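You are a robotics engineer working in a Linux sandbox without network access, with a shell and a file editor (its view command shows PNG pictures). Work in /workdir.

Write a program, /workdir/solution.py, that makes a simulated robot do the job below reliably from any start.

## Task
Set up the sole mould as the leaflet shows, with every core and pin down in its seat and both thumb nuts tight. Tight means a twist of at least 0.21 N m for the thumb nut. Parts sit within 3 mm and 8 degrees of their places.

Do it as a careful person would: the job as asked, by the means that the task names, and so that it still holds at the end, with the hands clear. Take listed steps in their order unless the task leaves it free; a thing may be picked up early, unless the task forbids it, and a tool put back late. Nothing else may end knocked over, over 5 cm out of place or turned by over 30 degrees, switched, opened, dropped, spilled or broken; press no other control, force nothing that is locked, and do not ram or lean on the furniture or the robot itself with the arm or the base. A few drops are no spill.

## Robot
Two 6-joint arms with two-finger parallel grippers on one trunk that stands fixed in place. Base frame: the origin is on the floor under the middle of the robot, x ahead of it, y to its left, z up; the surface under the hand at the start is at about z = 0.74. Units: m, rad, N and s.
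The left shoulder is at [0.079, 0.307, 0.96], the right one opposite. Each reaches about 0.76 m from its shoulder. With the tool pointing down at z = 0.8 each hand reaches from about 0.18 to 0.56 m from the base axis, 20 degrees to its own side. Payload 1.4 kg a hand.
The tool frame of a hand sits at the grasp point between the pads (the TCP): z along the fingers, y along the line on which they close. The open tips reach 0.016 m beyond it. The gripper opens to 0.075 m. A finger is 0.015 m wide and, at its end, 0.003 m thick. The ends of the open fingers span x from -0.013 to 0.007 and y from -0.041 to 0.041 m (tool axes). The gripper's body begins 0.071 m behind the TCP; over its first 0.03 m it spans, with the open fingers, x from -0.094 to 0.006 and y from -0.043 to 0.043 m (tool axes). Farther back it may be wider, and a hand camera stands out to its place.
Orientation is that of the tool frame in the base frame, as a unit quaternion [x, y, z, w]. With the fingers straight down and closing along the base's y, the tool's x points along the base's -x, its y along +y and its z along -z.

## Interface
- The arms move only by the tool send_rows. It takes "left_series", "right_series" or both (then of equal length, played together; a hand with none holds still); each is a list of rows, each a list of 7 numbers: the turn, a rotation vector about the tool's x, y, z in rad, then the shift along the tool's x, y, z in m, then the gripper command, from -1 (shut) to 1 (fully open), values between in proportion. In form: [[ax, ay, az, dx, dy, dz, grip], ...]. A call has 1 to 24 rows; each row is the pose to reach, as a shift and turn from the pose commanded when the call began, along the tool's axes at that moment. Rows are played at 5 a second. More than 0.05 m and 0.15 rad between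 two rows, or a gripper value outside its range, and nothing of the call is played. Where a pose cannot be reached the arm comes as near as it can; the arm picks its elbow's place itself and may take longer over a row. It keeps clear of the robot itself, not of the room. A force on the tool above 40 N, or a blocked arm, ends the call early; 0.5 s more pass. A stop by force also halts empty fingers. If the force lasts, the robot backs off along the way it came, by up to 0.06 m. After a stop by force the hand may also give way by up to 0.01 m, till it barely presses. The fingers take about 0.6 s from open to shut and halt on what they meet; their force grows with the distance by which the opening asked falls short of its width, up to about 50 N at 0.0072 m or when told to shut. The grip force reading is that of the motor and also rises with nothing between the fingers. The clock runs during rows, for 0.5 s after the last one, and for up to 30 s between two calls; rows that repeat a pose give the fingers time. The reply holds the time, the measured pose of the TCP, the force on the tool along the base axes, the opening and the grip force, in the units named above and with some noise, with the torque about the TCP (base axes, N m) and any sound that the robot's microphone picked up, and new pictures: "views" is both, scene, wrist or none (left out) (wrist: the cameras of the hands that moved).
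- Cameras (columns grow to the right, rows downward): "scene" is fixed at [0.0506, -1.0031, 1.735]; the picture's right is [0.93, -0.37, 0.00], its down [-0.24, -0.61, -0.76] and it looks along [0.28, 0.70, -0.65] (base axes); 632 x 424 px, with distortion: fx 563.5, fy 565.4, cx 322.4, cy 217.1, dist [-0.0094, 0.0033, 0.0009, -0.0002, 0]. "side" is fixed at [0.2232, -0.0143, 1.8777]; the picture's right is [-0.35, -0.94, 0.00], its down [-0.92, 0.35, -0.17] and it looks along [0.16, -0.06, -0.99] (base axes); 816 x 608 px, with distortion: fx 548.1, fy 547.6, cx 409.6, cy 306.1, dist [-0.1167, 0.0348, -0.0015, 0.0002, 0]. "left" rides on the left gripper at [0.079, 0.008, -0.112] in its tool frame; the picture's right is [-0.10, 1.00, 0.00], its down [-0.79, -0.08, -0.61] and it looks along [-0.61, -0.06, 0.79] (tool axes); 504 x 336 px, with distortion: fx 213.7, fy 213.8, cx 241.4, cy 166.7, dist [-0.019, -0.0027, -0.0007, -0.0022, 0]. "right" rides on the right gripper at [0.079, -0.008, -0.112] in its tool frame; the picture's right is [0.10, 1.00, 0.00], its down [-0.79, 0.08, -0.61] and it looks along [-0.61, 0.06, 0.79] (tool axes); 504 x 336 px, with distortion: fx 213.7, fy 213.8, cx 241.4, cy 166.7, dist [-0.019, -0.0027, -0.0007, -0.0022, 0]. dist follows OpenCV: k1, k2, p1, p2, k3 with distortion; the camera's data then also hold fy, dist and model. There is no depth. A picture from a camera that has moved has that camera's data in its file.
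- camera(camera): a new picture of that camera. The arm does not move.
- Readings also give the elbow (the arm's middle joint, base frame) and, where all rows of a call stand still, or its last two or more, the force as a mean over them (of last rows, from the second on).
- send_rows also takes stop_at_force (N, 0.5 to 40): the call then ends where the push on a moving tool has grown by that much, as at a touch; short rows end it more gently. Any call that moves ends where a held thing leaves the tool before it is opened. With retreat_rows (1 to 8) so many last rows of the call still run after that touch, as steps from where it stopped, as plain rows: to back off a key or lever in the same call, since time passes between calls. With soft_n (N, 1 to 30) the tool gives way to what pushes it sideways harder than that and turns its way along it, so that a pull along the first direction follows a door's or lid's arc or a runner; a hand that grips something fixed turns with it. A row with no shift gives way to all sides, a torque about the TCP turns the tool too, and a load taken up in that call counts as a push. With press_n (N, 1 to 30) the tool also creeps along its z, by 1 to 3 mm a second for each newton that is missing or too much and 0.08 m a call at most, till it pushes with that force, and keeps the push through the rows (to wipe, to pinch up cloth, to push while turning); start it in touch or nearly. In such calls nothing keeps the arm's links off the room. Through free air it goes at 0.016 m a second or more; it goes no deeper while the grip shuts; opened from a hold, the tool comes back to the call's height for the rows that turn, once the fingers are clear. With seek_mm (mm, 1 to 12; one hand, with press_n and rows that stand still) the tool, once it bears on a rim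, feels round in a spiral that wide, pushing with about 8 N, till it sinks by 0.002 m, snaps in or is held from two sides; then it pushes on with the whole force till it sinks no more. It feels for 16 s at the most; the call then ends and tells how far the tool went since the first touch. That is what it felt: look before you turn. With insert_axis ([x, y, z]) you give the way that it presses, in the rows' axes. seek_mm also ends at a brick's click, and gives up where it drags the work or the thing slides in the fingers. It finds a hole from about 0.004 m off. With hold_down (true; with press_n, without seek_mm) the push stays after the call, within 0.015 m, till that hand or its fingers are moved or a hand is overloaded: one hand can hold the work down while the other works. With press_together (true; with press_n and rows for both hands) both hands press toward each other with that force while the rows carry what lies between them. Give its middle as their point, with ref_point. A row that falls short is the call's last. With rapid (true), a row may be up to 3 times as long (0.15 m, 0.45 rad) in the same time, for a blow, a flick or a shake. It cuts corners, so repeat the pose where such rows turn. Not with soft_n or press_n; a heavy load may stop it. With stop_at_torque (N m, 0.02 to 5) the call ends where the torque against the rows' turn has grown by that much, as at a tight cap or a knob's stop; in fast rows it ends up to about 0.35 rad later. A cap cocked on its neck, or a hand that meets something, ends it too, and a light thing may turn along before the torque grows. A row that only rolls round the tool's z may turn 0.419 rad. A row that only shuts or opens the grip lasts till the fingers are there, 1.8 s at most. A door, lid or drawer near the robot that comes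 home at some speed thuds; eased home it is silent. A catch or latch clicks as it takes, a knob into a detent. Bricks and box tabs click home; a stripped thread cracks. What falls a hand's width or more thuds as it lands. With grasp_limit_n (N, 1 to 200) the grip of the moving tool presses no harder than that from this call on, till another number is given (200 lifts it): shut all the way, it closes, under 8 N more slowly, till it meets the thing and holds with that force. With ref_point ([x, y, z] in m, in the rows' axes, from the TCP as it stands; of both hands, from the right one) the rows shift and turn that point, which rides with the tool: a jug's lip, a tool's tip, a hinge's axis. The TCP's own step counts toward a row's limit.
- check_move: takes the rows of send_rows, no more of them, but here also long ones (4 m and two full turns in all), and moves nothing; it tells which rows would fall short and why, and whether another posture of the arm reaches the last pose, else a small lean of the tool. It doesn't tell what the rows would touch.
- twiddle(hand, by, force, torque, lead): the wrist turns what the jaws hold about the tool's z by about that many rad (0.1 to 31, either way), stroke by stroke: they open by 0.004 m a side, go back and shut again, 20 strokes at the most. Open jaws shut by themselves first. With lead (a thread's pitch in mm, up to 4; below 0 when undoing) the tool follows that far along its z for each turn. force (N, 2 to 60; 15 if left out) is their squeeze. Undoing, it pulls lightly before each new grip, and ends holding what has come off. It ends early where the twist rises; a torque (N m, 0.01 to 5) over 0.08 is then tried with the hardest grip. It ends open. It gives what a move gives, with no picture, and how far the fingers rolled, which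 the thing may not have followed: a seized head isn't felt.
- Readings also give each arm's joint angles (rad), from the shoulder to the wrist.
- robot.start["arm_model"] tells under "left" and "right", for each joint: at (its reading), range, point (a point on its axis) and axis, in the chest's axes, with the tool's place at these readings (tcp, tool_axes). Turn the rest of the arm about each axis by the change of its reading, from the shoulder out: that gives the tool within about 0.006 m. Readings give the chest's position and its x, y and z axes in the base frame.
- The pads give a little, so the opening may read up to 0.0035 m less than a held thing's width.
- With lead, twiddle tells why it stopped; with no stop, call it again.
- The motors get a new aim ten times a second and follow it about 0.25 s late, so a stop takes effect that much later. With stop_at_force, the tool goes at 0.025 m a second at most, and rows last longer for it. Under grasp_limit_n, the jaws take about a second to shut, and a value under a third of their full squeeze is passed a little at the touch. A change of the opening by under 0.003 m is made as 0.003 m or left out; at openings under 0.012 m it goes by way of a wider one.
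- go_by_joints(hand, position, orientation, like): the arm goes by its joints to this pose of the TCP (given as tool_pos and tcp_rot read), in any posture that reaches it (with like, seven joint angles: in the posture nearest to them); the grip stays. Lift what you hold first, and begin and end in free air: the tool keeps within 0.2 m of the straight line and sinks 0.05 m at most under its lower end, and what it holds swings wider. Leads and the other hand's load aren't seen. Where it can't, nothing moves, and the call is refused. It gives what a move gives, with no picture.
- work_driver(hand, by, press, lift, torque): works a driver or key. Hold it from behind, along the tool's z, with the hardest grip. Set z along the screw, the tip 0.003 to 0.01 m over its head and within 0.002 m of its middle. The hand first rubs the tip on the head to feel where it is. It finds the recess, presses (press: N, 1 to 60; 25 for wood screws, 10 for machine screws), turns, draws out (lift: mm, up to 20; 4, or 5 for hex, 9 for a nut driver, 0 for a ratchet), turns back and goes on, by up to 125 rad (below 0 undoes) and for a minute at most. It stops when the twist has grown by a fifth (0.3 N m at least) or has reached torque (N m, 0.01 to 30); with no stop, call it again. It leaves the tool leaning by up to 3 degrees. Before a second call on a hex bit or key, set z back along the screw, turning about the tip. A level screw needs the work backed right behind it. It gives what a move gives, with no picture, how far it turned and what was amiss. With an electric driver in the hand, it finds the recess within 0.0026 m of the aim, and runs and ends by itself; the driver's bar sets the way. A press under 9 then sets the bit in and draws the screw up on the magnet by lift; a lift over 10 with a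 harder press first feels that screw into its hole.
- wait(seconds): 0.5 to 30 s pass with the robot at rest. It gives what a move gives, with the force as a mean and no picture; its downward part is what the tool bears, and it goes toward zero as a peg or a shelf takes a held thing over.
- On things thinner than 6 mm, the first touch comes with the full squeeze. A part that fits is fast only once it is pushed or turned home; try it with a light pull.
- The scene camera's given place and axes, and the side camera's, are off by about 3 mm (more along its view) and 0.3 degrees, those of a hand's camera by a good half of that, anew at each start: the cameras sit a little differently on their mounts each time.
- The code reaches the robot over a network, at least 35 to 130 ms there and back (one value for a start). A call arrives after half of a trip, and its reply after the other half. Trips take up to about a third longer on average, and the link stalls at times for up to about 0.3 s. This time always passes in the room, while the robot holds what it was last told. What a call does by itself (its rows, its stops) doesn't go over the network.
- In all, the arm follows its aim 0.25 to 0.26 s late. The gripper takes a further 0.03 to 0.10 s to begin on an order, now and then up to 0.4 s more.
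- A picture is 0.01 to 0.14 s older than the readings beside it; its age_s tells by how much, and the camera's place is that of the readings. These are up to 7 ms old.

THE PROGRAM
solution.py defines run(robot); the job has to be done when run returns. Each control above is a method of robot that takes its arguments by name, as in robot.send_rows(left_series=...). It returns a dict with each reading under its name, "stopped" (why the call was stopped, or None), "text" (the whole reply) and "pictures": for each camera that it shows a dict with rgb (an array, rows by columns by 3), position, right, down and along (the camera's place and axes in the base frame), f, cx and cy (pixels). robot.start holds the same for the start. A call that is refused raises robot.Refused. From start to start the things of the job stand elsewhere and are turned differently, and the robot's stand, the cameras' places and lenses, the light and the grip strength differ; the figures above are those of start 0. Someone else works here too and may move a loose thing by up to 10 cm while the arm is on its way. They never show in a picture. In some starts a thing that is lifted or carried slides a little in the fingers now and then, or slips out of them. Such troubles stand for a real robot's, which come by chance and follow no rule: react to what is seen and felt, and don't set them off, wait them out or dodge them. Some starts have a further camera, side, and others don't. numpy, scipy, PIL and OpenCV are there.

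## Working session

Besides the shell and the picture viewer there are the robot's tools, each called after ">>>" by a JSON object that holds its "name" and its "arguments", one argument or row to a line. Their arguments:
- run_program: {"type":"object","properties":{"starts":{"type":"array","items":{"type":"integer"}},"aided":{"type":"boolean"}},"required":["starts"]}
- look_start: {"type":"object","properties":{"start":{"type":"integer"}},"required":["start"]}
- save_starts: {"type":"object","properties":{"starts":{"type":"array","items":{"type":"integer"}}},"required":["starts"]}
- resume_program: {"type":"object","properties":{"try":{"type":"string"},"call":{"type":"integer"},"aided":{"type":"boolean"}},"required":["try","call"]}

Start 0 reads:
time_s: 0.0
left_tool_pos: [0.2927, 0.4099, 0.973]
left_tcp_rot: [-0.007, 1.0, -0.004, -0.011]
left_ft_force: [-0.3, 0.0, 0.7]
left_moment: [0.03, -0.03, -0.04]
left_grip_width: 0.075
left_grasp_force: 0.1
left_joint angles: [-0.379, 0.12, 0.0, 1.73, 1.316, 1.571, -0.367]
left_elbow: [0.1079, 0.319, 1.222]
right_tool_pos: [0.2194, -0.5068, 0.974]
right_tcp_rot: [0.007, 1.0, 0.0, -0.01]
right_ft_force: [-0.2, 0.1, 0.1]
right_moment: [-0.03, 0.01, 0.03]
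right_grip_width: 0.075
right_grasp_force: 0.0
right_joint angles: [-0.785, 0.084, 0.0, 1.766, 1.307, 1.587, -0.771]
right_elbow: [0.0901, -0.3299, 1.2228]
chest position: [-0.0001, 0.0003, 0.9598]
chest axes: [[1.0, 0.0, 0.0], [0.0, 1.0, 0.0], [0.0, 0.0, 1.0]]
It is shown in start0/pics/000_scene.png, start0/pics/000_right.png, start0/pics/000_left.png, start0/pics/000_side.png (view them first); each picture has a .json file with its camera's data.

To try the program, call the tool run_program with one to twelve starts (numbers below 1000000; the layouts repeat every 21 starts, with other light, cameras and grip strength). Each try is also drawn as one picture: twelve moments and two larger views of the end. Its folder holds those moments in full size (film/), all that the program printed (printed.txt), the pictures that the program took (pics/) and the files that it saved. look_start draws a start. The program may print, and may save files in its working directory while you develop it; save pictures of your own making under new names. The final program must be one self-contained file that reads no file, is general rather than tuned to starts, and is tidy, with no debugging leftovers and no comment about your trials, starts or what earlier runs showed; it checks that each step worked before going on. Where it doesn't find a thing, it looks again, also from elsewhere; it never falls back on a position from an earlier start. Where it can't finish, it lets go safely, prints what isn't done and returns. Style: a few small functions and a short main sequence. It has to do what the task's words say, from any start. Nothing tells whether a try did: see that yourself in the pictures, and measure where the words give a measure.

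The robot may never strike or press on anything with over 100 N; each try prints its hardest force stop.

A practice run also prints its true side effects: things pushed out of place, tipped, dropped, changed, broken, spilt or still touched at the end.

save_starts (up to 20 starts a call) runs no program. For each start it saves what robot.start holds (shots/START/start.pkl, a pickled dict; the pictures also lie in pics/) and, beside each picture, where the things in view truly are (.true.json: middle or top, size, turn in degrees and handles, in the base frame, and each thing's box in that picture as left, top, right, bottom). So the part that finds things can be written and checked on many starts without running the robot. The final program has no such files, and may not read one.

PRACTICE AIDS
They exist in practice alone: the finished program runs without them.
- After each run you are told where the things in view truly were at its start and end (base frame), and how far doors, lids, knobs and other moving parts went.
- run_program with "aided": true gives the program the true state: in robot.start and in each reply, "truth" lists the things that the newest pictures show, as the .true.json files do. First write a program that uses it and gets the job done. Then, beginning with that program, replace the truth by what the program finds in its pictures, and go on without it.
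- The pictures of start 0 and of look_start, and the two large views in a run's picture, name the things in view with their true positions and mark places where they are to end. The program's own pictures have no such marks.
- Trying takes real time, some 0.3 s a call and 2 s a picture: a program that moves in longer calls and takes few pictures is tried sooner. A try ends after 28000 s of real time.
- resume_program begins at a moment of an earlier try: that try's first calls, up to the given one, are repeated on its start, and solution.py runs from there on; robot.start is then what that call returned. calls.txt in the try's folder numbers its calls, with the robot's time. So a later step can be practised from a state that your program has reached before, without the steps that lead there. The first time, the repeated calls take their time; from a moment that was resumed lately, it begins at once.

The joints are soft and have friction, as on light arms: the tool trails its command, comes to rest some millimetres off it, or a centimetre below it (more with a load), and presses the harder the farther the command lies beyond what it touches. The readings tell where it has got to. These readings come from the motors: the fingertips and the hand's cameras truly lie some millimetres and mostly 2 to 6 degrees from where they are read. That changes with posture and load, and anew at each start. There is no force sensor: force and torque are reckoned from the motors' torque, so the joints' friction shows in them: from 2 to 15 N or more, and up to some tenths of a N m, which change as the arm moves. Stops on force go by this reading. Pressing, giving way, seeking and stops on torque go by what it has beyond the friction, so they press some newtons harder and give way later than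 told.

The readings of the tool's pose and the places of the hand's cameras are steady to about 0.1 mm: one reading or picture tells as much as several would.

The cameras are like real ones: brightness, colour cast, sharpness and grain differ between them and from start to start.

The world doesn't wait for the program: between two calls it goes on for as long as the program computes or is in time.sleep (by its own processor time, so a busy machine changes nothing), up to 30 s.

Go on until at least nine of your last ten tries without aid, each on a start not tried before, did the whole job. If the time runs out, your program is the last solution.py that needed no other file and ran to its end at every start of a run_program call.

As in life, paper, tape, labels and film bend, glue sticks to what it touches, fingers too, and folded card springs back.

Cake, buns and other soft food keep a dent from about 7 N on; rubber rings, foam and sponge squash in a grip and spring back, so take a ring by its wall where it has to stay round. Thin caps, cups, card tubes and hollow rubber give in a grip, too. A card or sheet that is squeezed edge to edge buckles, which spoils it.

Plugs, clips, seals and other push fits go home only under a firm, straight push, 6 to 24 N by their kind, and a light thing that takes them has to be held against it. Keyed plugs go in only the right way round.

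```bash
cd /workdir; ls -laR . | head -50; for f in start0/pics/*.json; do echo $f; cat $f; echo; done; nproc; free -g; python3 -V
```

```text
.:
total 16
drwxr-xr-x  4 agent agent 4096 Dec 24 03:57 .
drwxr-xr-x 22 root  root  4096 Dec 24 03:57 ..
drwxr-xr-x  2 agent agent 4096 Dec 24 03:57 pics
drwxr-xr-x  3 agent agent 4096 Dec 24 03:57 start0

./pics:
total 8
drwxr-xr-x 2 agent agent 4096 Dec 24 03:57 .
drwxr-xr-x 4 agent agent 4096 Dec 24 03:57 ..

./start0:
total 12
drwxr-xr-x 3 agent agent 4096 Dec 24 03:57 .
drwxr-xr-x 4 agent agent 4096 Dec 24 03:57 ..
drwxr-xr-x 2 agent agent 4096 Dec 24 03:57 pics

./start0/pics:
total 1448
drwxr-xr-x 2 agent agent   4096 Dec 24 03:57 .
drwxr-xr-x 3 agent agent   4096 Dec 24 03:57 ..
-rw-r--r-- 1 agent agent    278 Jan  1  1970 000_left.json
-rw-r--r-- 1 agent agent 205738 Jan  1  1970 000_left.png
-rw-r--r-- 1 agent agent    275 Jan  1  1970 000_right.json
-rw-r--r-- 1 agent agent 213007 Jan  1  1970 000_right.png
-rw-r--r-- 1 agent agent    276 Jan  1  1970 000_scene.json
-rw-r--r-- 1 agent agent 360132 Jan  1  1970 000_scene.png
-rw-r--r-- 1 agent agent    274 Jan  1  1970 000_side.json
-rw-r--r-- 1 agent agent 669170 Jan  1  1970 000_side.png
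start0/pics/000_left.json
{"position": [0.2166, 0.418, 1.087], "right": [0.0831, 0.9965, -0.0107], "down": [0.8023, -0.0605, 0.5939], "along": [0.5911, -0.0579, -0.8045], "f": 213.7, "cx": 241.4, "cy": 166.7, "fy": 213.8, "dist": [-0.019, -0.0027, -0.0007, -0.0022, 0], "model": "radial", "age_s": 0.018}
start0/pics/000_right.json
{"position": [0.143, -0.5139, 1.088], "right": [-0.0846, 0.9964, 0.0009], "down": [0.8018, 0.0675, 0.5937], "along": [0.5915, 0.051, -0.8047], "f": 213.7, "cx": 241.4, "cy": 166.7, "fy": 213.8, "dist": [-0.019, -0.0027, -0.0007, -0.0022, 0], "model": "radial", "age_s": 0.05}
start0/pics/000_scene.json
{"position": [0.0506, -1.0031, 1.735], "right": [0.9276, -0.3735, 0.0], "down": [-0.244, -0.6059, -0.7572], "along": [0.2828, 0.7024, -0.6531], "f": 563.5, "cx": 322.4, "cy": 217.1, "fy": 565.4, "dist": [-0.0094, 0.0033, 0.0009, -0.0002, 0], "model": "radial", "age_s": 0.095}
start0/pics/000_side.json
{"position": [0.2232, -0.0143, 1.8777], "right": [-0.3529, -0.9357, 0.0], "down": [-0.9221, 0.3477, -0.17], "along": [0.159, -0.06, -0.9855], "f": 548.1, "cx": 409.6, "cy": 306.1, "fy": 547.6, "dist": [-0.1167, 0.0348, -0.0015, 0.0002, 0], "model": "radial", "age_s": 0.073}
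2
               total        used        free      shared  buff/cache   available
Mem:               3           0           3           0           0           3
Swap:              0           0           0
Python 3.13.15
```

View /workdir/start0/pics/000_scene.png

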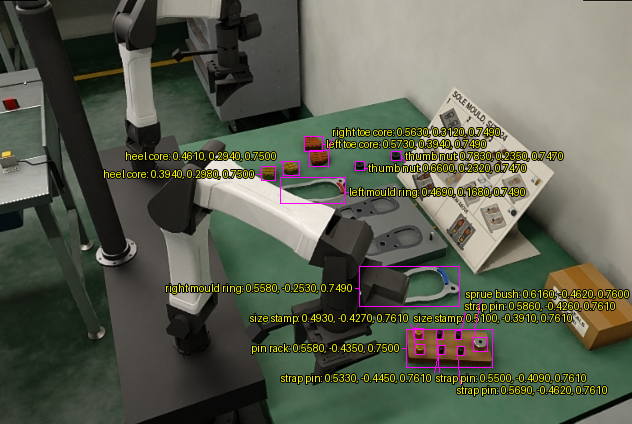

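View /workdir/start0/pics/000_side.png

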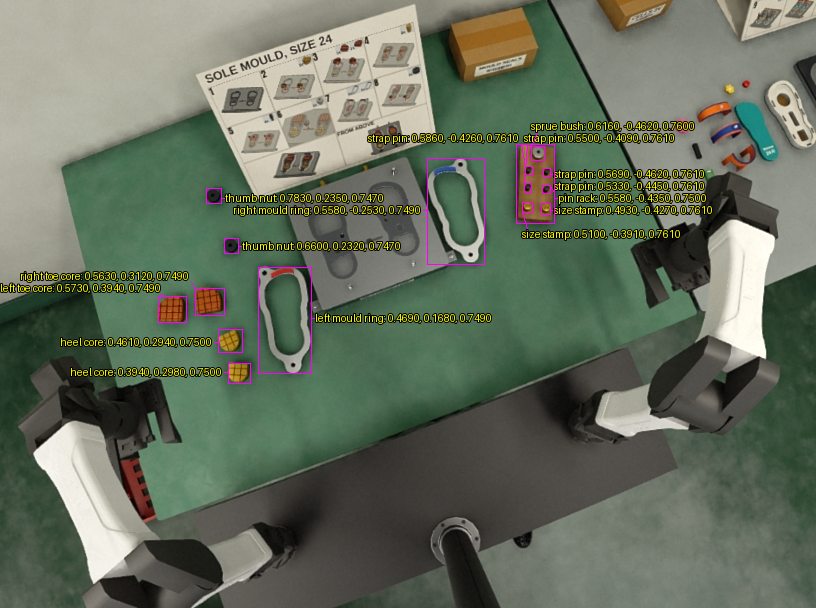

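View /workdir/start0/pics/000_left.png

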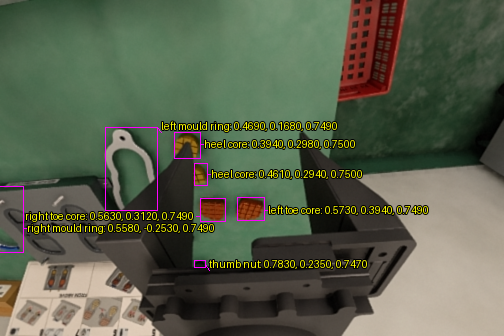

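View /workdir/start0/pics/000_right.png

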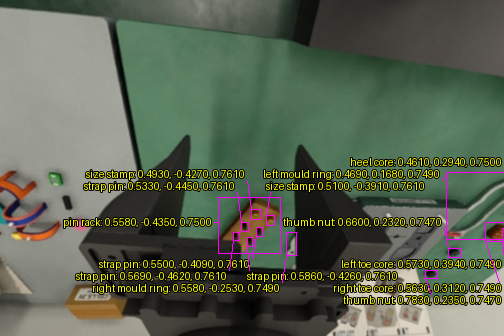

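>>> {"name": "save_starts", "arguments": {
  "starts": [0,1,2,3,4,5,6,7,8,9,10,11,12,13,14,15,16,17,18,19]
}}

```text
shots/0: start.pkl, pics/000_scene.true.json, pics/000_right.true.json, pics/000_left.true.json, pics/000_side.true.json
shots/1: start.pkl, pics/000_scene.true.json, pics/000_right.true.json, pics/000_left.true.json, pics/000_side.true.json
shots/2: start.pkl, pics/000_scene.true.json, pics/000_right.true.json, pics/000_left.true.json, pics/000_side.true.json
shots/3: start.pkl, pics/000_scene.true.json, pics/000_right.true.json, pics/000_left.true.json, pics/000_side.true.json
shots/4: start.pkl, pics/000_scene.true.json, pics/000_right.true.json, pics/000_left.true.json, pics/000_side.true.json
shots/5: start.pkl, pics/000_scene.true.json, pics/000_right.true.json, pics/000_left.true.json, pics/000_side.true.json
shots/6: start.pkl, pics/000_scene.true.json, pics/000_right.true.json, pics/000_left.true.json, pics/000_side.true.json
shots/7: start.pkl, pics/000_scene.true.json, pics/000_right.true.json, pics/000_left.true.json, pics/000_side.true.json
shots/8: start.pkl, pics/000_scene.true.json, pics/000_right.true.json, pics/000_left.true.json, pics/000_side.true.json
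shots/9: start.pkl, pics/000_scene.true.json, pics/000_right.true.json, pics/000_left.true.json, pics/000_side.true.json
shots/10: start.pkl, pics/000_scene.true.json, pics/000_right.true.json, pics/000_left.true.json, pics/000_side.true.json
shots/11: start.pkl, pics/000_scene.true.json, pics/000_right.true.json, pics/000_left.true.json, pics/000_side.true.json
shots/12: start.pkl, pics/000_scene.true.json, pics/000_right.true.json, pics/000_left.true.json, pics/000_side.true.json
shots/13: start.pkl, pics/000_scene.true.json, pics/000_right.true.json, pics/000_left.true.json, pics/000_side.true.json
shots/14: start.pkl, pics/000_scene.true.json, pics/000_right.true.json, pics/000_left.true.json, pics/000_side.true.json
shots/15: start.pkl, pics/000_scene.true.json, pics/000_right.true.json, pics/000_left.true.json, pics/000_side.true.json
shots/16: start.pkl, pics/000_scene.true.json, pics/000_right.true.json, pics/000_left.true.json, pics/000_side.true.json
shots/17: start.pkl, pics/000_scene.true.json, pics/000_right.true.json, pics/000_left.true.json, pics/000_side.true.json
shots/18: start.pkl, pics/000_scene.true.json, pics/000_right.true.json, pics/000_left.true.json, pics/000_side.true.json
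shots/19: start.pkl, pics/000_scene.true.json, pics/000_right.true.json, pics/000_left.true.json, pics/000_side.true.json
```

```bash
cd /workdir; ls -la shots/0 shots/0/pics; cat shots/0/pics/000_side.true.json; echo; python3 -c "
import pickle
d=pickle.load(open('shots/0/start.pkl','rb'))
for k,v in d.items():
    if k=='pictures':
        for c,p in v.items(): print(c,{a:(b if a!='rgb' else b.shape) for a,b in p.items()})
    else: print(k,':',v)
"; pip list 2>/dev/null
```

```text
shots/0:
total 3252
drwxr-xr-x  3 agent agent    4096 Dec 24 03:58 .
drwxr-xr-x 22 agent agent    4096 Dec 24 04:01 ..
drwxr-xr-x  2 agent agent    4096 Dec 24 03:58 pics
-rw-r--r--  1 agent agent 3313848 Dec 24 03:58 start.pkl

shots/0/pics:
total 1436
drwxr-xr-x 2 agent agent   4096 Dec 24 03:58 .
drwxr-xr-x 3 agent agent   4096 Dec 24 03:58 ..
-rw-r--r-- 1 agent agent    278 Jan  1  1970 000_left.json
-rw-r--r-- 1 agent agent 201935 Jan  1  1970 000_left.png
-rw-r--r-- 1 agent agent   2519 Jan  1  1970 000_left.true.json
-rw-r--r-- 1 agent agent    275 Jan  1  1970 000_right.json
-rw-r--r-- 1 agent agent 199008 Jan  1  1970 000_right.png
-rw-r--r-- 1 agent agent   2723 Jan  1  1970 000_right.true.json
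-rw-r--r-- 1 agent agent    276 Jan  1  1970 000_scene.json
-rw-r--r-- 1 agent agent 348490 Jan  1  1970 000_scene.png
-rw-r--r-- 1 agent agent   2781 Jan  1  1970 000_scene.true.json
-rw-r--r-- 1 agent agent    274 Jan  1  1970 000_side.json
-rw-r--r-- 1 agent agent 669185 Jan  1  1970 000_side.png
-rw-r--r-- 1 agent agent   2781 Jan  1  1970 000_side.true.json
{"time_s": 0.0, "things": [{"name": "heel core", "centre": [0.394, 0.298, 0.75], "size": [0.041, 0.038, 0.021], "yaw": -113.0, "tilt": 0, "foot_top_z": [0.74, 0.761], "box": [228, 363, 250, 383]}, {"name": "left toe core", "centre": [0.573, 0.394, 0.749], "size": [0.055, 0.054, 0.019], "yaw": -110.0, "tilt": 0, "foot_top_z": [0.74, 0.759], "box": [158, 296, 186, 322]}, {"name": "size stamp", "centre": [0.51, -0.391, 0.761], "size": [0.017, 0.017, 0.029], "yaw": -115.0, "tilt": 0, "foot_top_z": [0.746, 0.775], "box": [522, 202, 532, 212]}, {"name": "strap pin", "centre": [0.55, -0.409, 0.761], "size": [0.012, 0.012, 0.03], "yaw": -115.0, "tilt": 0, "foot_top_z": [0.746, 0.776], "box": [524, 183, 531, 192]}, {"name": "strap pin", "centre": [0.533, -0.445, 0.761], "size": [0.012, 0.012, 0.03], "yaw": -115.0, "tilt": 0, "foot_top_z": [0.746, 0.776], "box": [542, 185, 550, 193]}, {"name": "left mould ring", "centre": [0.469, 0.168, 0.749], "size": [0.102, 0.234, 0.018], "yaw": -100.0, "tilt": 0, "foot_top_z": [0.74, 0.758], "box": [258, 267, 311, 373]}, {"name": "heel core", "centre": [0.461, 0.294, 0.75], "size": [0.041, 0.038, 0.021], "yaw": -86.0, "tilt": 0, "foot_top_z": [0.74, 0.761], "box": [218, 329, 242, 352]}, {"name": "right toe core", "centre": [0.563, 0.312, 0.749], "size": [0.055, 0.054, 0.019], "yaw": -101.0, "tilt": 0, "foot_top_z": [0.74, 0.759], "box": [195, 288, 224, 315]}, {"name": "size stamp", "centre":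 [0.493, -0.427, 0.761], "size": [0.017, 0.017, 0.029], "yaw": -115.0, "tilt": 0, "foot_top_z": [0.746, 0.775], "box": [541, 203, 550, 214]}, {"name": "strap pin", "centre": [0.586, -0.426, 0.761], "size": [0.012, 0.012, 0.03], "yaw": -115.0, "tilt": 0, "foot_top_z": [0.746, 0.776], "box": [525, 166, 532, 175]}, {"name": "strap pin", "centre": [0.569, -0.462, 0.761], "size": [0.012, 0.012, 0.03], "yaw": -115.0, "tilt": 0, "foot_top_z": [0.746, 0.776], "box": [543, 168, 550, 176]}, {"name": "right mould ring", "centre": [0.558, -0.253, 0.749], "size": [0.103, 0.234, 0.018], "yaw": -97.0, "tilt": 0, "foot_top_z": [0.74, 0.758], "box": [427, 158, 484, 264]}, {"name": "sprue bush", "centre": [0.616, -0.462, 0.76], "size": [0.026, 0.026, 0.028], "yaw": -115.0, "tilt": 0, "foot_top_z": [0.746, 0.774], "box": [531, 146, 544, 160]}, {"name": "thumb nut", "centre": [0.66, 0.232, 0.747], "size": [0.03, 0.03, 0.015], "yaw": -95.0, "tilt": 0, "foot_top_z": [0.74, 0.755], "box": [224, 238, 238, 253]}, {"name": "thumb nut", "centre": [0.783, 0.235, 0.747], "size": [0.03, 0.03, 0.015], "yaw": -55.0, "tilt": 0, "foot_top_z": [0.74, 0.755], "box": [206, 188, 221, 203]}, {"name": "pin rack", "centre": [0.558, -0.435, 0.75], "size": [0.074, 0.17, 0.02], "yaw": -115.0, "tilt": 0, "foot_top_z": [0.74, 0.76], "box": [516, 144, 554, 223]}]}
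stopped : None
text : time_s: 0.0
left_tool_pos: [0.2927, 0.4099, 0.973]
left_tcp_rot: [-0.007, 1.0, -0.004, -0.011]
left_ft_force: [-0.3, 0.0, 0.7]
left_moment: [0.03, -0.03, -0.04]
left_grip_width: 0.075
left_grasp_force: 0.1
left_joint angles: [-0.379, 0.12, 0.0, 1.73, 1.316, 1.571, -0.367]
left_elbow: [0.1079, 0.319, 1.222]
right_tool_pos: [0.2194, -0.5068, 0.974]
right_tcp_rot: [0.007, 1.0, 0.0, -0.01]
right_ft_force: [-0.2, 0.1, 0.1]
right_moment: [-0.03, 0.01, 0.03]
right_grip_width: 0.075
right_grasp_force: 0.0
right_joint angles: [-0.785, 0.084, 0.0, 1.766, 1.307, 1.587, -0.771]
right_elbow: [0.0901, -0.3299, 1.2228]
chest position: [-0.0001, 0.0003, 0.9598]
chest axes: [[1.0, 0.0, 0.0], [0.0, 1.0, 0.0], [0.0, 0.0, 1.0]]
time_s : 0.0
left_tool_pos : [0.2927, 0.4099, 0.973]
left_tcp_rot : [-0.007, 1.0, -0.004, -0.011]
left_ft_force : [-0.3, 0.0, 0.7]
left_moment : [0.03, -0.03, -0.04]
left_grip_width : 0.075
left_grasp_force : 0.1
left_joint angles : [-0.379, 0.12, 0.0, 1.73, 1.316, 1.571, -0.367]
left_elbow : [0.1079, 0.319, 1.222]
right_tool_pos : [0.2194, -0.5068, 0.974]
right_tcp_rot : [0.007, 1.0, 0.0, -0.01]
right_ft_force : [-0.2, 0.1, 0.1]
right_moment : [-0.03, 0.01, 0.03]
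right_grip_width : 0.075
right_grasp_force : 0.0
right_joint angles : [-0.785, 0.084, 0.0, 1.766, 1.307, 1.587, -0.771]
right_elbow : [0.0901, -0.3299, 1.2228]
chest position : [-0.0001, 0.0003, 0.9598]
chest axes : [[1.0, 0.0, 0.0], [0.0, 1.0, 0.0], [0.0, 0.0, 1.0]]
scene {'position': array([ 0.0506, -1.0031,  1.735 ]), 'right': array([ 0.9276, -0.3735,  0.    ]), 'down': array([-0.244 , -0.6059, -0.7572]), 'along': array([ 0.2828,  0.7024, -0.6531]), 'f': 563.5, 'cx': 322.4, 'cy': 217.1, 'fy': 565.4, 'dist': array([-0.0094,  0.0033,  0.0009, -0.0002,  0.    ]), 'model': 'radial', 'age_s': 0.095, 'rgb': (424, 632, 3)}
right {'position': array([ 0.143 , -0.5139,  1.088 ]), 'right': array([-8.460e-02,  9.964e-01,  9.000e-04]), 'down': array([0.8018, 0.0675, 0.5937]), 'along': array([ 0.5915,  0.051 , -0.8047]), 'f': 213.7, 'cx': 241.4, 'cy': 166.7, 'fy': 213.8, 'dist': array([-0.019 , -0.0027, -0.0007, -0.0022,  0.    ]), 'model': 'radial', 'age_s': 0.05, 'rgb': (336, 504, 3)}
left {'position': array([0.2166, 0.418 , 1.087 ]), 'right': array([ 0.0831,  0.9965, -0.0107]), 'down': array([ 0.8023, -0.0605,  0.5939]), 'along': array([ 0.5911, -0.0579, -0.8045]), 'f': 213.7, 'cx': 241.4, 'cy': 166.7, 'fy': 213.8, 'dist': array([-0.019 , -0.0027, -0.0007, -0.0022,  0.    ]), 'model': 'radial', 'age_s': 0.018, 'rgb': (336, 504, 3)}
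side {'position': array([ 0.2232, -0.0143,  1.8777]), 'right': array([-0.3529, -0.9357,  0.    ]), 'down': array([-0.9221,  0.3477, -0.17  ]), 'along': array([ 0.159 , -0.06  , -0.9855]), 'f': 548.1, 'cx': 409.6, 'cy': 306.1, 'fy': 547.6, 'dist': array([-0.1167,  0.0348, -0.0015,  0.0002,  0.    ]), 'model': 'radial', 'age_s': 0.073, 'rgb': (608, 816, 3)}
arm_model : {'left': {'at': [-0.37943, 0.1199, 0.0, 1.73014, 1.31511, 1.57149, -0.36582], 'range': [[-2.58309, 3.01942], [-1.53589, 2.05949], [0.0, 0.0], [0.03491, 3.05433], [-1.53589, 1.53589], [0.03491, 3.10669], [-2.05949, 2.05949]], 'point': [[0.06, 0.3, -0.0409], [0.0786, 0.3074, 0.0], [0.0786, 0.3074, 0.0], [0.1079, 0.3191, 0.2621], [0.3421, 0.4124, 0.2522], [0.3771, 0.4264, 0.1773], [0.3396, 0.4115, 0.143]], 'axis': [[0.0, 0.0, -1.0], [-0.3704, 0.9289, 0.0], [0.0, 0.0, 0.0], [-0.3704, 0.9289, 0.0], [-0.3704, 0.9289, 0.0], [0.9286, 0.3703, -0.0236], [0.0222, 0.0081, 0.9997]], 'slides': [False, False, False, False, False, False, False], 'tcp': [0.2927, 0.4099, 0.013], 'tool_axes': [[-0.9997, -0.0135, 0.0223], [-0.0137, 0.9999, -0.0078], [-0.0222, -0.0081, -0.9997]]}, 'right': {'at': [-0.7861, 0.0836, 0.0, 1.76645, 1.30673, 1.58633, -0.77196], 'range': [[-2.58309, 3.01942], [-1.53589, 2.05949], [0.0, 0.0], [0.03491, 3.05433], [-1.53589, 1.53589], [0.03491, 3.10669], [-2.05949, 2.05949]], 'point': [[0.06, -0.3, -0.0409], [0.0742, -0.3141, 0.0], [0.0742, -0.3141, 0.0], [0.0897, -0.3297, 0.2631], [0.2678, -0.5081, 0.2532], [0.2949, -0.5353, 0.1786], [0.2663, -0.5073, 0.1439]], 'axis': [[0.0, 0.0, 1.0], [0.7076, 0.7066, 0.0], [0.0, 0.0, 0.0], [0.7076, 0.7066, 0.0], [0.7076, 0.7066, 0.0], [-0.7065, 0.7075, 0.0152], [-0.0218, -0.0003, -0.9998]], 'slides': [False, False, False, False, False, False, False], 'tcp': [0.2194,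 -0.5067, 0.0139], 'tool_axes': [[-0.9997, 0.0139, 0.0218], [0.0139, 0.9999, -0.0006], [-0.0218, -0.0003, -0.9998]]}}
```

>>> {"name": "save_starts", "arguments": {
  "starts": [20,21,22,23,24,25,26,27,28,29,30,31,32,33,34,35,36,37,38,39]
}}

```text
shots/20: start.pkl, pics/000_scene.true.json, pics/000_right.true.json, pics/000_left.true.json, pics/000_side.true.json
shots/21: start.pkl, pics/000_scene.true.json, pics/000_right.true.json, pics/000_left.true.json, pics/000_side.true.json
shots/22: start.pkl, pics/000_scene.true.json, pics/000_right.true.json, pics/000_left.true.json, pics/000_side.true.json
shots/23: start.pkl, pics/000_scene.true.json, pics/000_right.true.json, pics/000_left.true.json, pics/000_side.true.json
shots/24: start.pkl, pics/000_scene.true.json, pics/000_right.true.json, pics/000_left.true.json, pics/000_side.true.json
shots/25: start.pkl, pics/000_scene.true.json, pics/000_right.true.json, pics/000_left.true.json, pics/000_side.true.json
shots/26: start.pkl, pics/000_scene.true.json, pics/000_right.true.json, pics/000_left.true.json, pics/000_side.true.json
shots/27: start.pkl, pics/000_scene.true.json, pics/000_right.true.json, pics/000_left.true.json, pics/000_side.true.json
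shots/28: start.pkl, pics/000_scene.true.json, pics/000_right.true.json, pics/000_left.true.json, pics/000_side.true.json
shots/29: start.pkl, pics/000_scene.true.json, pics/000_right.true.json, pics/000_left.true.json, pics/000_side.true.json
shots/30: start.pkl, pics/000_scene.true.json, pics/000_right.true.json, pics/000_left.true.json, pics/000_side.true.json
shots/31: start.pkl, pics/000_scene.true.json, pics/000_right.true.json, pics/000_left.true.json, pics/000_side.true.json
shots/32: start.pkl, pics/000_scene.true.json, pics/000_right.true.json, pics/000_left.true.json, pics/000_side.true.json
shots/33: start.pkl, pics/000_scene.true.json, pics/000_right.true.json, pics/000_left.true.json, pics/000_side.true.json
shots/34: start.pkl, pics/000_scene.true.json, pics/000_right.true.json, pics/000_left.true.json, pics/000_side.true.json
shots/35: start.pkl, pics/000_scene.true.json, pics/000_right.true.json, pics/000_left.true.json, pics/000_side.true.json
shots/36: start.pkl, pics/000_scene.true.json, pics/000_right.true.json, pics/000_left.true.json, pics/000_side.true.json
shots/37: start.pkl, pics/000_scene.true.json, pics/000_right.true.json, pics/000_left.true.json, pics/000_side.true.json
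shots/38: start.pkl, pics/000_scene.true.json, pics/000_right.true.json, pics/000_left.true.json, pics/000_side.true.json
shots/39: start.pkl, pics/000_scene.true.json, pics/000_right.true.json, pics/000_left.true.json, pics/000_side.true.json
```

View /workdir/v/a.png

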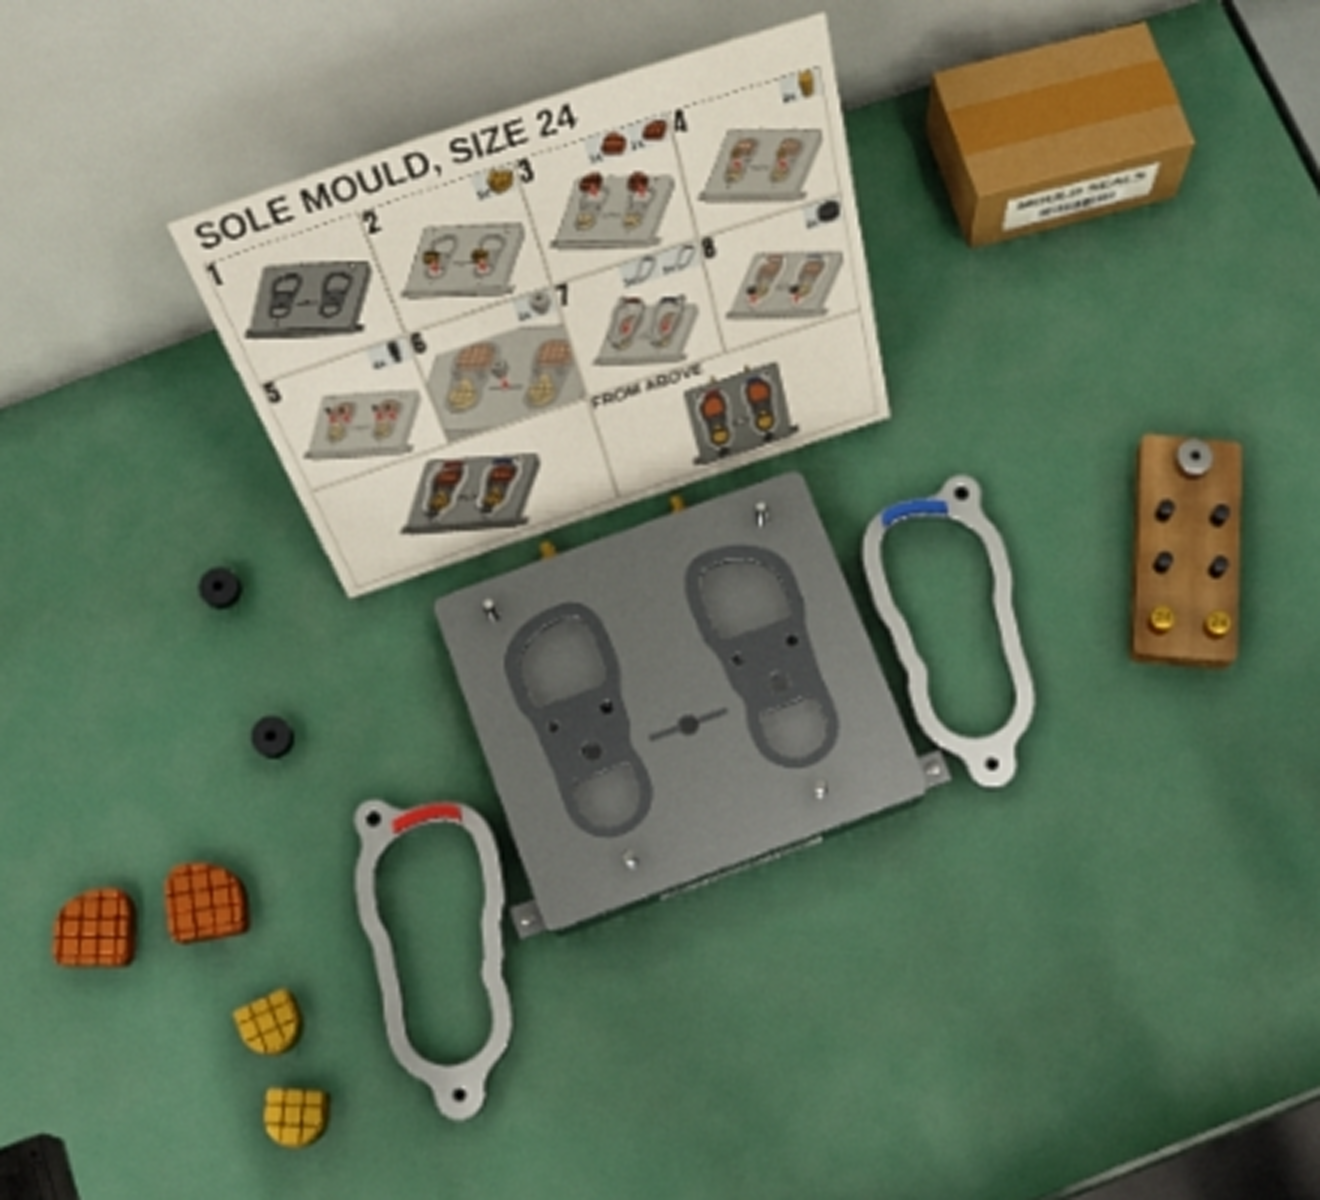

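View /workdir/v/b.png

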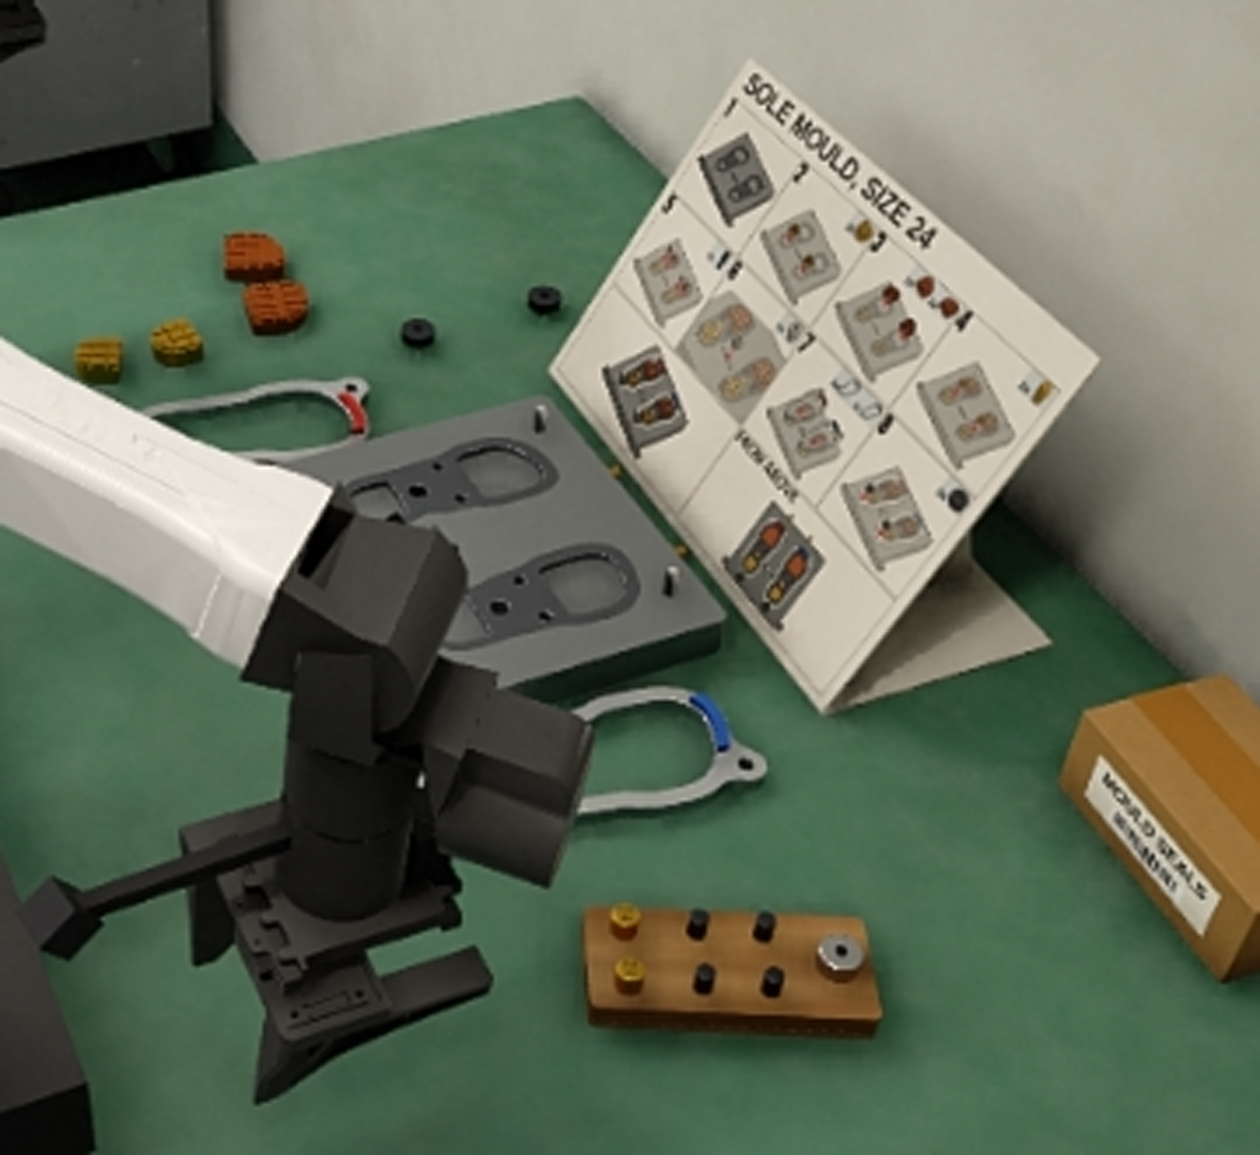

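```bash
cd /workdir; python3 -c "
import cv2,numpy as np,pickle,json
ims=[]
for s in range(1,13):
    im=cv2.imread(f'shots/{s}/pics/000_side.png')
    ims.append(cv2.resize(im,(490,365),interpolation=cv2.INTER_AREA))
cv2.imwrite('v/a.png',np.vstack([np.hstack(ims[i*3:i*3+3]) for i in range(4)]))
for s in range(40):
    d=pickle.load(open(f'shots/{s}/start.pkl','rb'))
    p=d['pictures']
    print(s,[(c,p[c]['rgb'].shape[:2],p[c]['f']) for c in p],p['side']['position'],p['scene']['position'],d['chest position'])
"
```

```text
0 [('scene', (424, 632), 563.5), ('right', (336, 504), 213.7), ('left', (336, 504), 213.7), ('side', (608, 816), 548.1)] [ 0.2232 -0.0143  1.8777] [ 0.0506 -1.0031  1.735 ] [-0.0001, 0.0003, 0.9598]
1 [('scene', (424, 632), 563.5), ('right', (336, 504), 213.7), ('left', (336, 504), 213.7), ('side', (608, 816), 566.8)] [0.1785 0.0567 1.871 ] [-0.0218 -1.1378  2.1757] [-0.0001, -0.0002, 0.9598]
2 [('scene', (424, 632), 461.7), ('right', (336, 504), 213.7), ('left', (336, 504), 213.7), ('side', (608, 816), 726.3)] [ 0.8009 -0.0225  2.2336] [ 0.2147 -0.0545  1.8948] [-0.0001, 0.0, 0.96]
3 [('scene', (424, 632), 563.5), ('right', (336, 504), 213.7), ('left', (336, 504), 213.7), ('side', (608, 816), 487.4)] [ 0.1916 -0.2726  1.8497] [ 0.1032 -1.5145  1.7523] [-0.0, -0.0, 0.9599]
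4 [('scene', (424, 632), 563.5), ('right', (336, 504), 213.7), ('left', (336, 504), 213.7), ('side', (608, 816), 560.9)] [ 0.2347 -0.2115  1.8567] [ 0.0517 -0.9182  1.8285] [-0.0001, -0.0001, 0.9599]
5 [('scene', (424, 632), 563.5), ('right', (336, 504), 213.7), ('left', (336, 504), 213.7), ('side', (608, 816), 550.4)] [0.2072 0.1109 1.9024] [-0.0489  0.8371  1.8555] [-0.0002, -0.0001, 0.96]
6 [('scene', (424, 632), 563.5), ('right', (336, 504), 213.7), ('left', (336, 504), 213.7), ('side', (608, 816), 565.7)] [ 0.2292 -0.1828  1.883 ] [-0.1099 -0.7127  1.9408] [0.0001, 0.0, 0.9599]
7 [('scene', (424, 632), 563.5), ('right', (336, 504), 213.7), ('left', (336, 504), 213.7), ('side', (608, 816), 579.0)] [0.1317 0.0855 1.8492] [-0.3398 -1.0094  2.1303] [0.0002, 0.0, 0.9599]
8 [('scene', (424, 632), 405.3), ('right', (336, 504), 213.7), ('left', (336, 504), 213.7), ('side', (608, 816), 726.3)] [0.0378 0.125  2.2078] [ 0.1971 -0.5941  1.7195] [0.0, 0.0001, 0.9601]
9 [('scene', (424, 632), 432.8), ('right', (336, 504), 213.7), ('left', (336, 504), 213.7), ('side', (608, 816), 585.7)] [ 0.1665 -0.1578  1.8637] [ 0.6724 -0.8556  1.4436] [0.0001, 0.0, 0.96]
10 [('scene', (424, 632), 563.5), ('right', (336, 504), 213.7), ('left', (336, 504), 213.7), ('side', (608, 816), 572.6)] [ 0.5191 -0.2311  1.8979] [-0.1795 -0.5769  1.9689] [0.0001, -0.0, 0.9599]
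11 [('scene', (424, 632), 435.0), ('right', (336, 504), 213.7), ('left', (336, 504), 213.7), ('side', (608, 816), 726.3)] [ 0.1323 -0.0376  2.2362] [ 0.1566 -0.5722  1.7103] [0.0, 0.0, 0.9598]
12 [('scene', (424, 632), 429.6), ('right', (336, 504), 213.7), ('left', (336, 504), 213.7), ('side', (608, 816), 597.7)] [0.0845 0.0848 1.8339] [ 0.1761 -0.641   1.653 ] [-0.0002, 0.0001, 0.96]
13 [('scene', (424, 632), 392.0), ('right', (336, 504), 213.7), ('left', (336, 504), 213.7), ('side', (608, 816), 557.0)] [0.1228 0.1511 1.8273] [ 0.3321 -0.6171  1.6996] [-0.0001, 0.0, 0.9602]
14 [('scene', (424, 632), 391.8), ('right', (336, 504), 213.7), ('left', (336, 504), 213.7), ('side', (608, 816), 549.8)] [ 0.188  -0.007   1.8698] [ 0.3238 -0.6661  1.6713] [0.0002, 0.0, 0.9599]
15 [('scene', (424, 632), 563.5), ('right', (336, 504), 213.7), ('left', (336, 504), 213.7), ('side', (608, 816), 726.3)] [0.1047 0.1    2.2291] [-0.1708  0.7687  1.8224] [0.0, -0.0001, 0.9602]
16 [('scene', (424, 632), 404.9), ('right', (336, 504), 213.7), ('left', (336, 504), 213.7), ('side', (608, 816), 525.3)] [ 0.1562 -0.2493  1.8007] [ 0.5484 -0.7129  1.5806] [-0.0001, 0.0, 0.96]
17 [('scene', (424, 632), 461.5), ('right', (336, 504), 213.7), ('left', (336, 504), 213.7), ('side', (608, 816), 535.7)] [ 0.2442 -0.1487  1.8933] [ 0.355  -0.885   1.4434] [-0.0001, 0.0001, 0.9599]
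18 [('scene', (424, 632), 563.5), ('right', (336, 504), 213.7), ('left', (336, 504), 213.7), ('side', (608, 816), 615.9)] [ 0.1008 -0.0339  1.8381] [-0.0761 -1.1761  2.1259] [0.0001, -0.0001, 0.96]
19 [('scene', (424, 632), 563.5), ('right', (336, 504), 213.7), ('left', (336, 504), 213.7), ('side', (608, 816), 592.1)] [0.1617 0.0328 1.8639] [ 0.1234 -1.0571  1.7287] [-0.0001, 0.0001, 0.96]
20 [('scene', (424, 632), 563.5), ('right', (336, 504), 213.7), ('left', (336, 504), 213.7), ('side', (608, 816), 578.9)] [0.1769 0.0985 1.8724] [-0.0594 -0.93    1.7832] [-0.0001, 0.0, 0.9599]
21 [('scene', (424, 632), 563.5), ('right', (336, 504), 213.7), ('left', (336, 504), 213.7), ('side', (608, 816), 540.1)] [ 0.6014 -0.1178  1.8743] [-0.0246 -1.3358  1.9011] [0.0001, 0.0001, 0.96]
22 [('scene', (424, 632), 440.4), ('right', (336, 504), 213.7), ('left', (336, 504), 213.7), ('side', (608, 816), 602.5)] [ 0.2436 -0.0736  1.8921] [ 0.8429 -0.5731  1.672 ] [0.0001, 0.0, 0.9602]
23 [('scene', (424, 632), 498.3), ('right', (336, 504), 213.7), ('left', (336, 504), 213.7), ('side', (608, 816), 629.8)] [0.0831 0.0443 1.8481] [ 0.8414 -0.7857  1.4764] [-0.0001, -0.0, 0.9601]
24 [('scene', (424, 632), 439.4), ('right', (336, 504), 213.7), ('left', (336, 504), 213.7), ('side', (608, 816), 586.6)] [0.1543 0.0623 1.8797] [ 0.3365 -0.8493  1.5124] [-0.0001, 0.0001, 0.9599]
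25 [('scene', (424, 632), 399.0), ('right', (336, 504), 213.7), ('left', (336, 504), 213.7), ('side', (608, 816), 576.2)] [ 0.265  -0.0772  1.8774] [ 0.3962 -0.7466  1.594 ] [0.0001, 0.0, 0.96]
26 [('scene', (424, 632), 473.2), ('right', (336, 504), 213.7), ('left', (336, 504), 213.7), ('side', (608, 816), 558.8)] [0.2598 0.174  1.9045] [ 0.8033 -0.6675  1.6326] [0.0002, -0.0001, 0.96]
27 [('scene', (424, 632), 563.5), ('right', (336, 504), 213.7), ('left', (336, 504), 213.7), ('side', (608, 816), 544.3)] [0.2834 0.1298 1.8897] [-0.1573 -0.7652  1.8746] [0.0001, 0.0001, 0.9599]
28 [('scene', (424, 632), 530.4), ('right', (336, 504), 213.7), ('left', (336, 504), 213.7), ('side', (608, 816), 550.6)] [0.2491 0.1768 1.8663] [ 0.0511 -0.7666  1.9763] [0.0002, 0.0001, 0.9599]
29 [('scene', (424, 632), 405.4), ('right', (336, 504), 213.7), ('left', (336, 504), 213.7), ('side', (608, 816), 540.9)] [0.0558 0.0105 1.847 ] [ 0.1965 -0.6351  1.6793] [-0.0001, -0.0001, 0.9601]
30 [('scene', (424, 632), 563.5), ('right', (336, 504), 213.7), ('left', (336, 504), 213.7), ('side', (608, 816), 507.9)] [0.3561 0.53   1.7101] [ 0.3595 -0.0861  1.9057] [-0.0001, 0.0002, 0.9599]
31 [('scene', (424, 632), 523.9), ('right', (336, 504), 213.7), ('left', (336, 504), 213.7), ('side', (608, 816), 526.3)] [ 0.2372 -0.1783  1.9117] [ 0.7034 -0.8432  1.5111] [-0.0, -0.0001, 0.96]
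32 [('scene', (424, 632), 563.5), ('right', (336, 504), 213.7), ('left', (336, 504), 213.7), ('side', (608, 816), 726.3)] [-0.0558 -0.2292  2.1565] [-0.2437  0.6547  1.8614] [-0.0001, -0.0002, 0.96]
33 [('scene', (424, 632), 429.0), ('right', (336, 504), 213.7), ('left', (336, 504), 213.7), ('side', (608, 816), 726.3)] [ 0.0554 -0.3489  2.1651] [ 0.3465 -0.8623  1.4527] [0.0001, 0.0002, 0.9598]
34 [('scene', (424, 632), 563.5), ('right', (336, 504), 213.7), ('left', (336, 504), 213.7), ('side', (608, 816), 590.5)] [0.1219 0.06   1.8345] [ 0.0402 -1.3389  1.9656] [0.0, 0.0001, 0.9601]
35 [('scene', (424, 632), 542.8), ('right', (336, 504), 213.7), ('left', (336, 504), 213.7), ('side', (608, 816), 726.3)] [0.1185 0.0345 2.2146] [ 0.2132 -0.9294  1.8846] [0.0001, -0.0001, 0.9601]
36 [('scene', (424, 632), 438.0), ('right', (336, 504), 213.7), ('left', (336, 504), 213.7), ('side', (608, 816), 691.1)] [0.1071 0.3874 2.1665] [ 0.7883 -0.6888  1.5995] [0.0, -0.0, 0.9599]
37 [('scene', (424, 632), 563.5), ('right', (336, 504), 213.7), ('left', (336, 504), 213.7), ('side', (608, 816), 726.3)] [ 0.0467 -0.176   2.1524] [-0.0581 -0.7385  1.8828] [0.0, 0.0001, 0.96]
38 [('scene', (424, 632), 563.5), ('right', (336, 504), 213.7), ('left', (336, 504), 213.7), ('side', (608, 816), 604.9)] [0.2326 0.2038 1.8611] [-0.1147 -1.1753  2.1241] [-0.0001, -0.0001, 0.9599]
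39 [('scene', (424, 632), 448.1), ('right', (336, 504), 213.7), ('left', (336, 504), 213.7), ('side', (608, 816), 560.4)] [ 0.2116 -0.1443  1.8685] [ 0.6337 -0.8155  1.4958] [-0.0, -0.0001, 0.9601]
```

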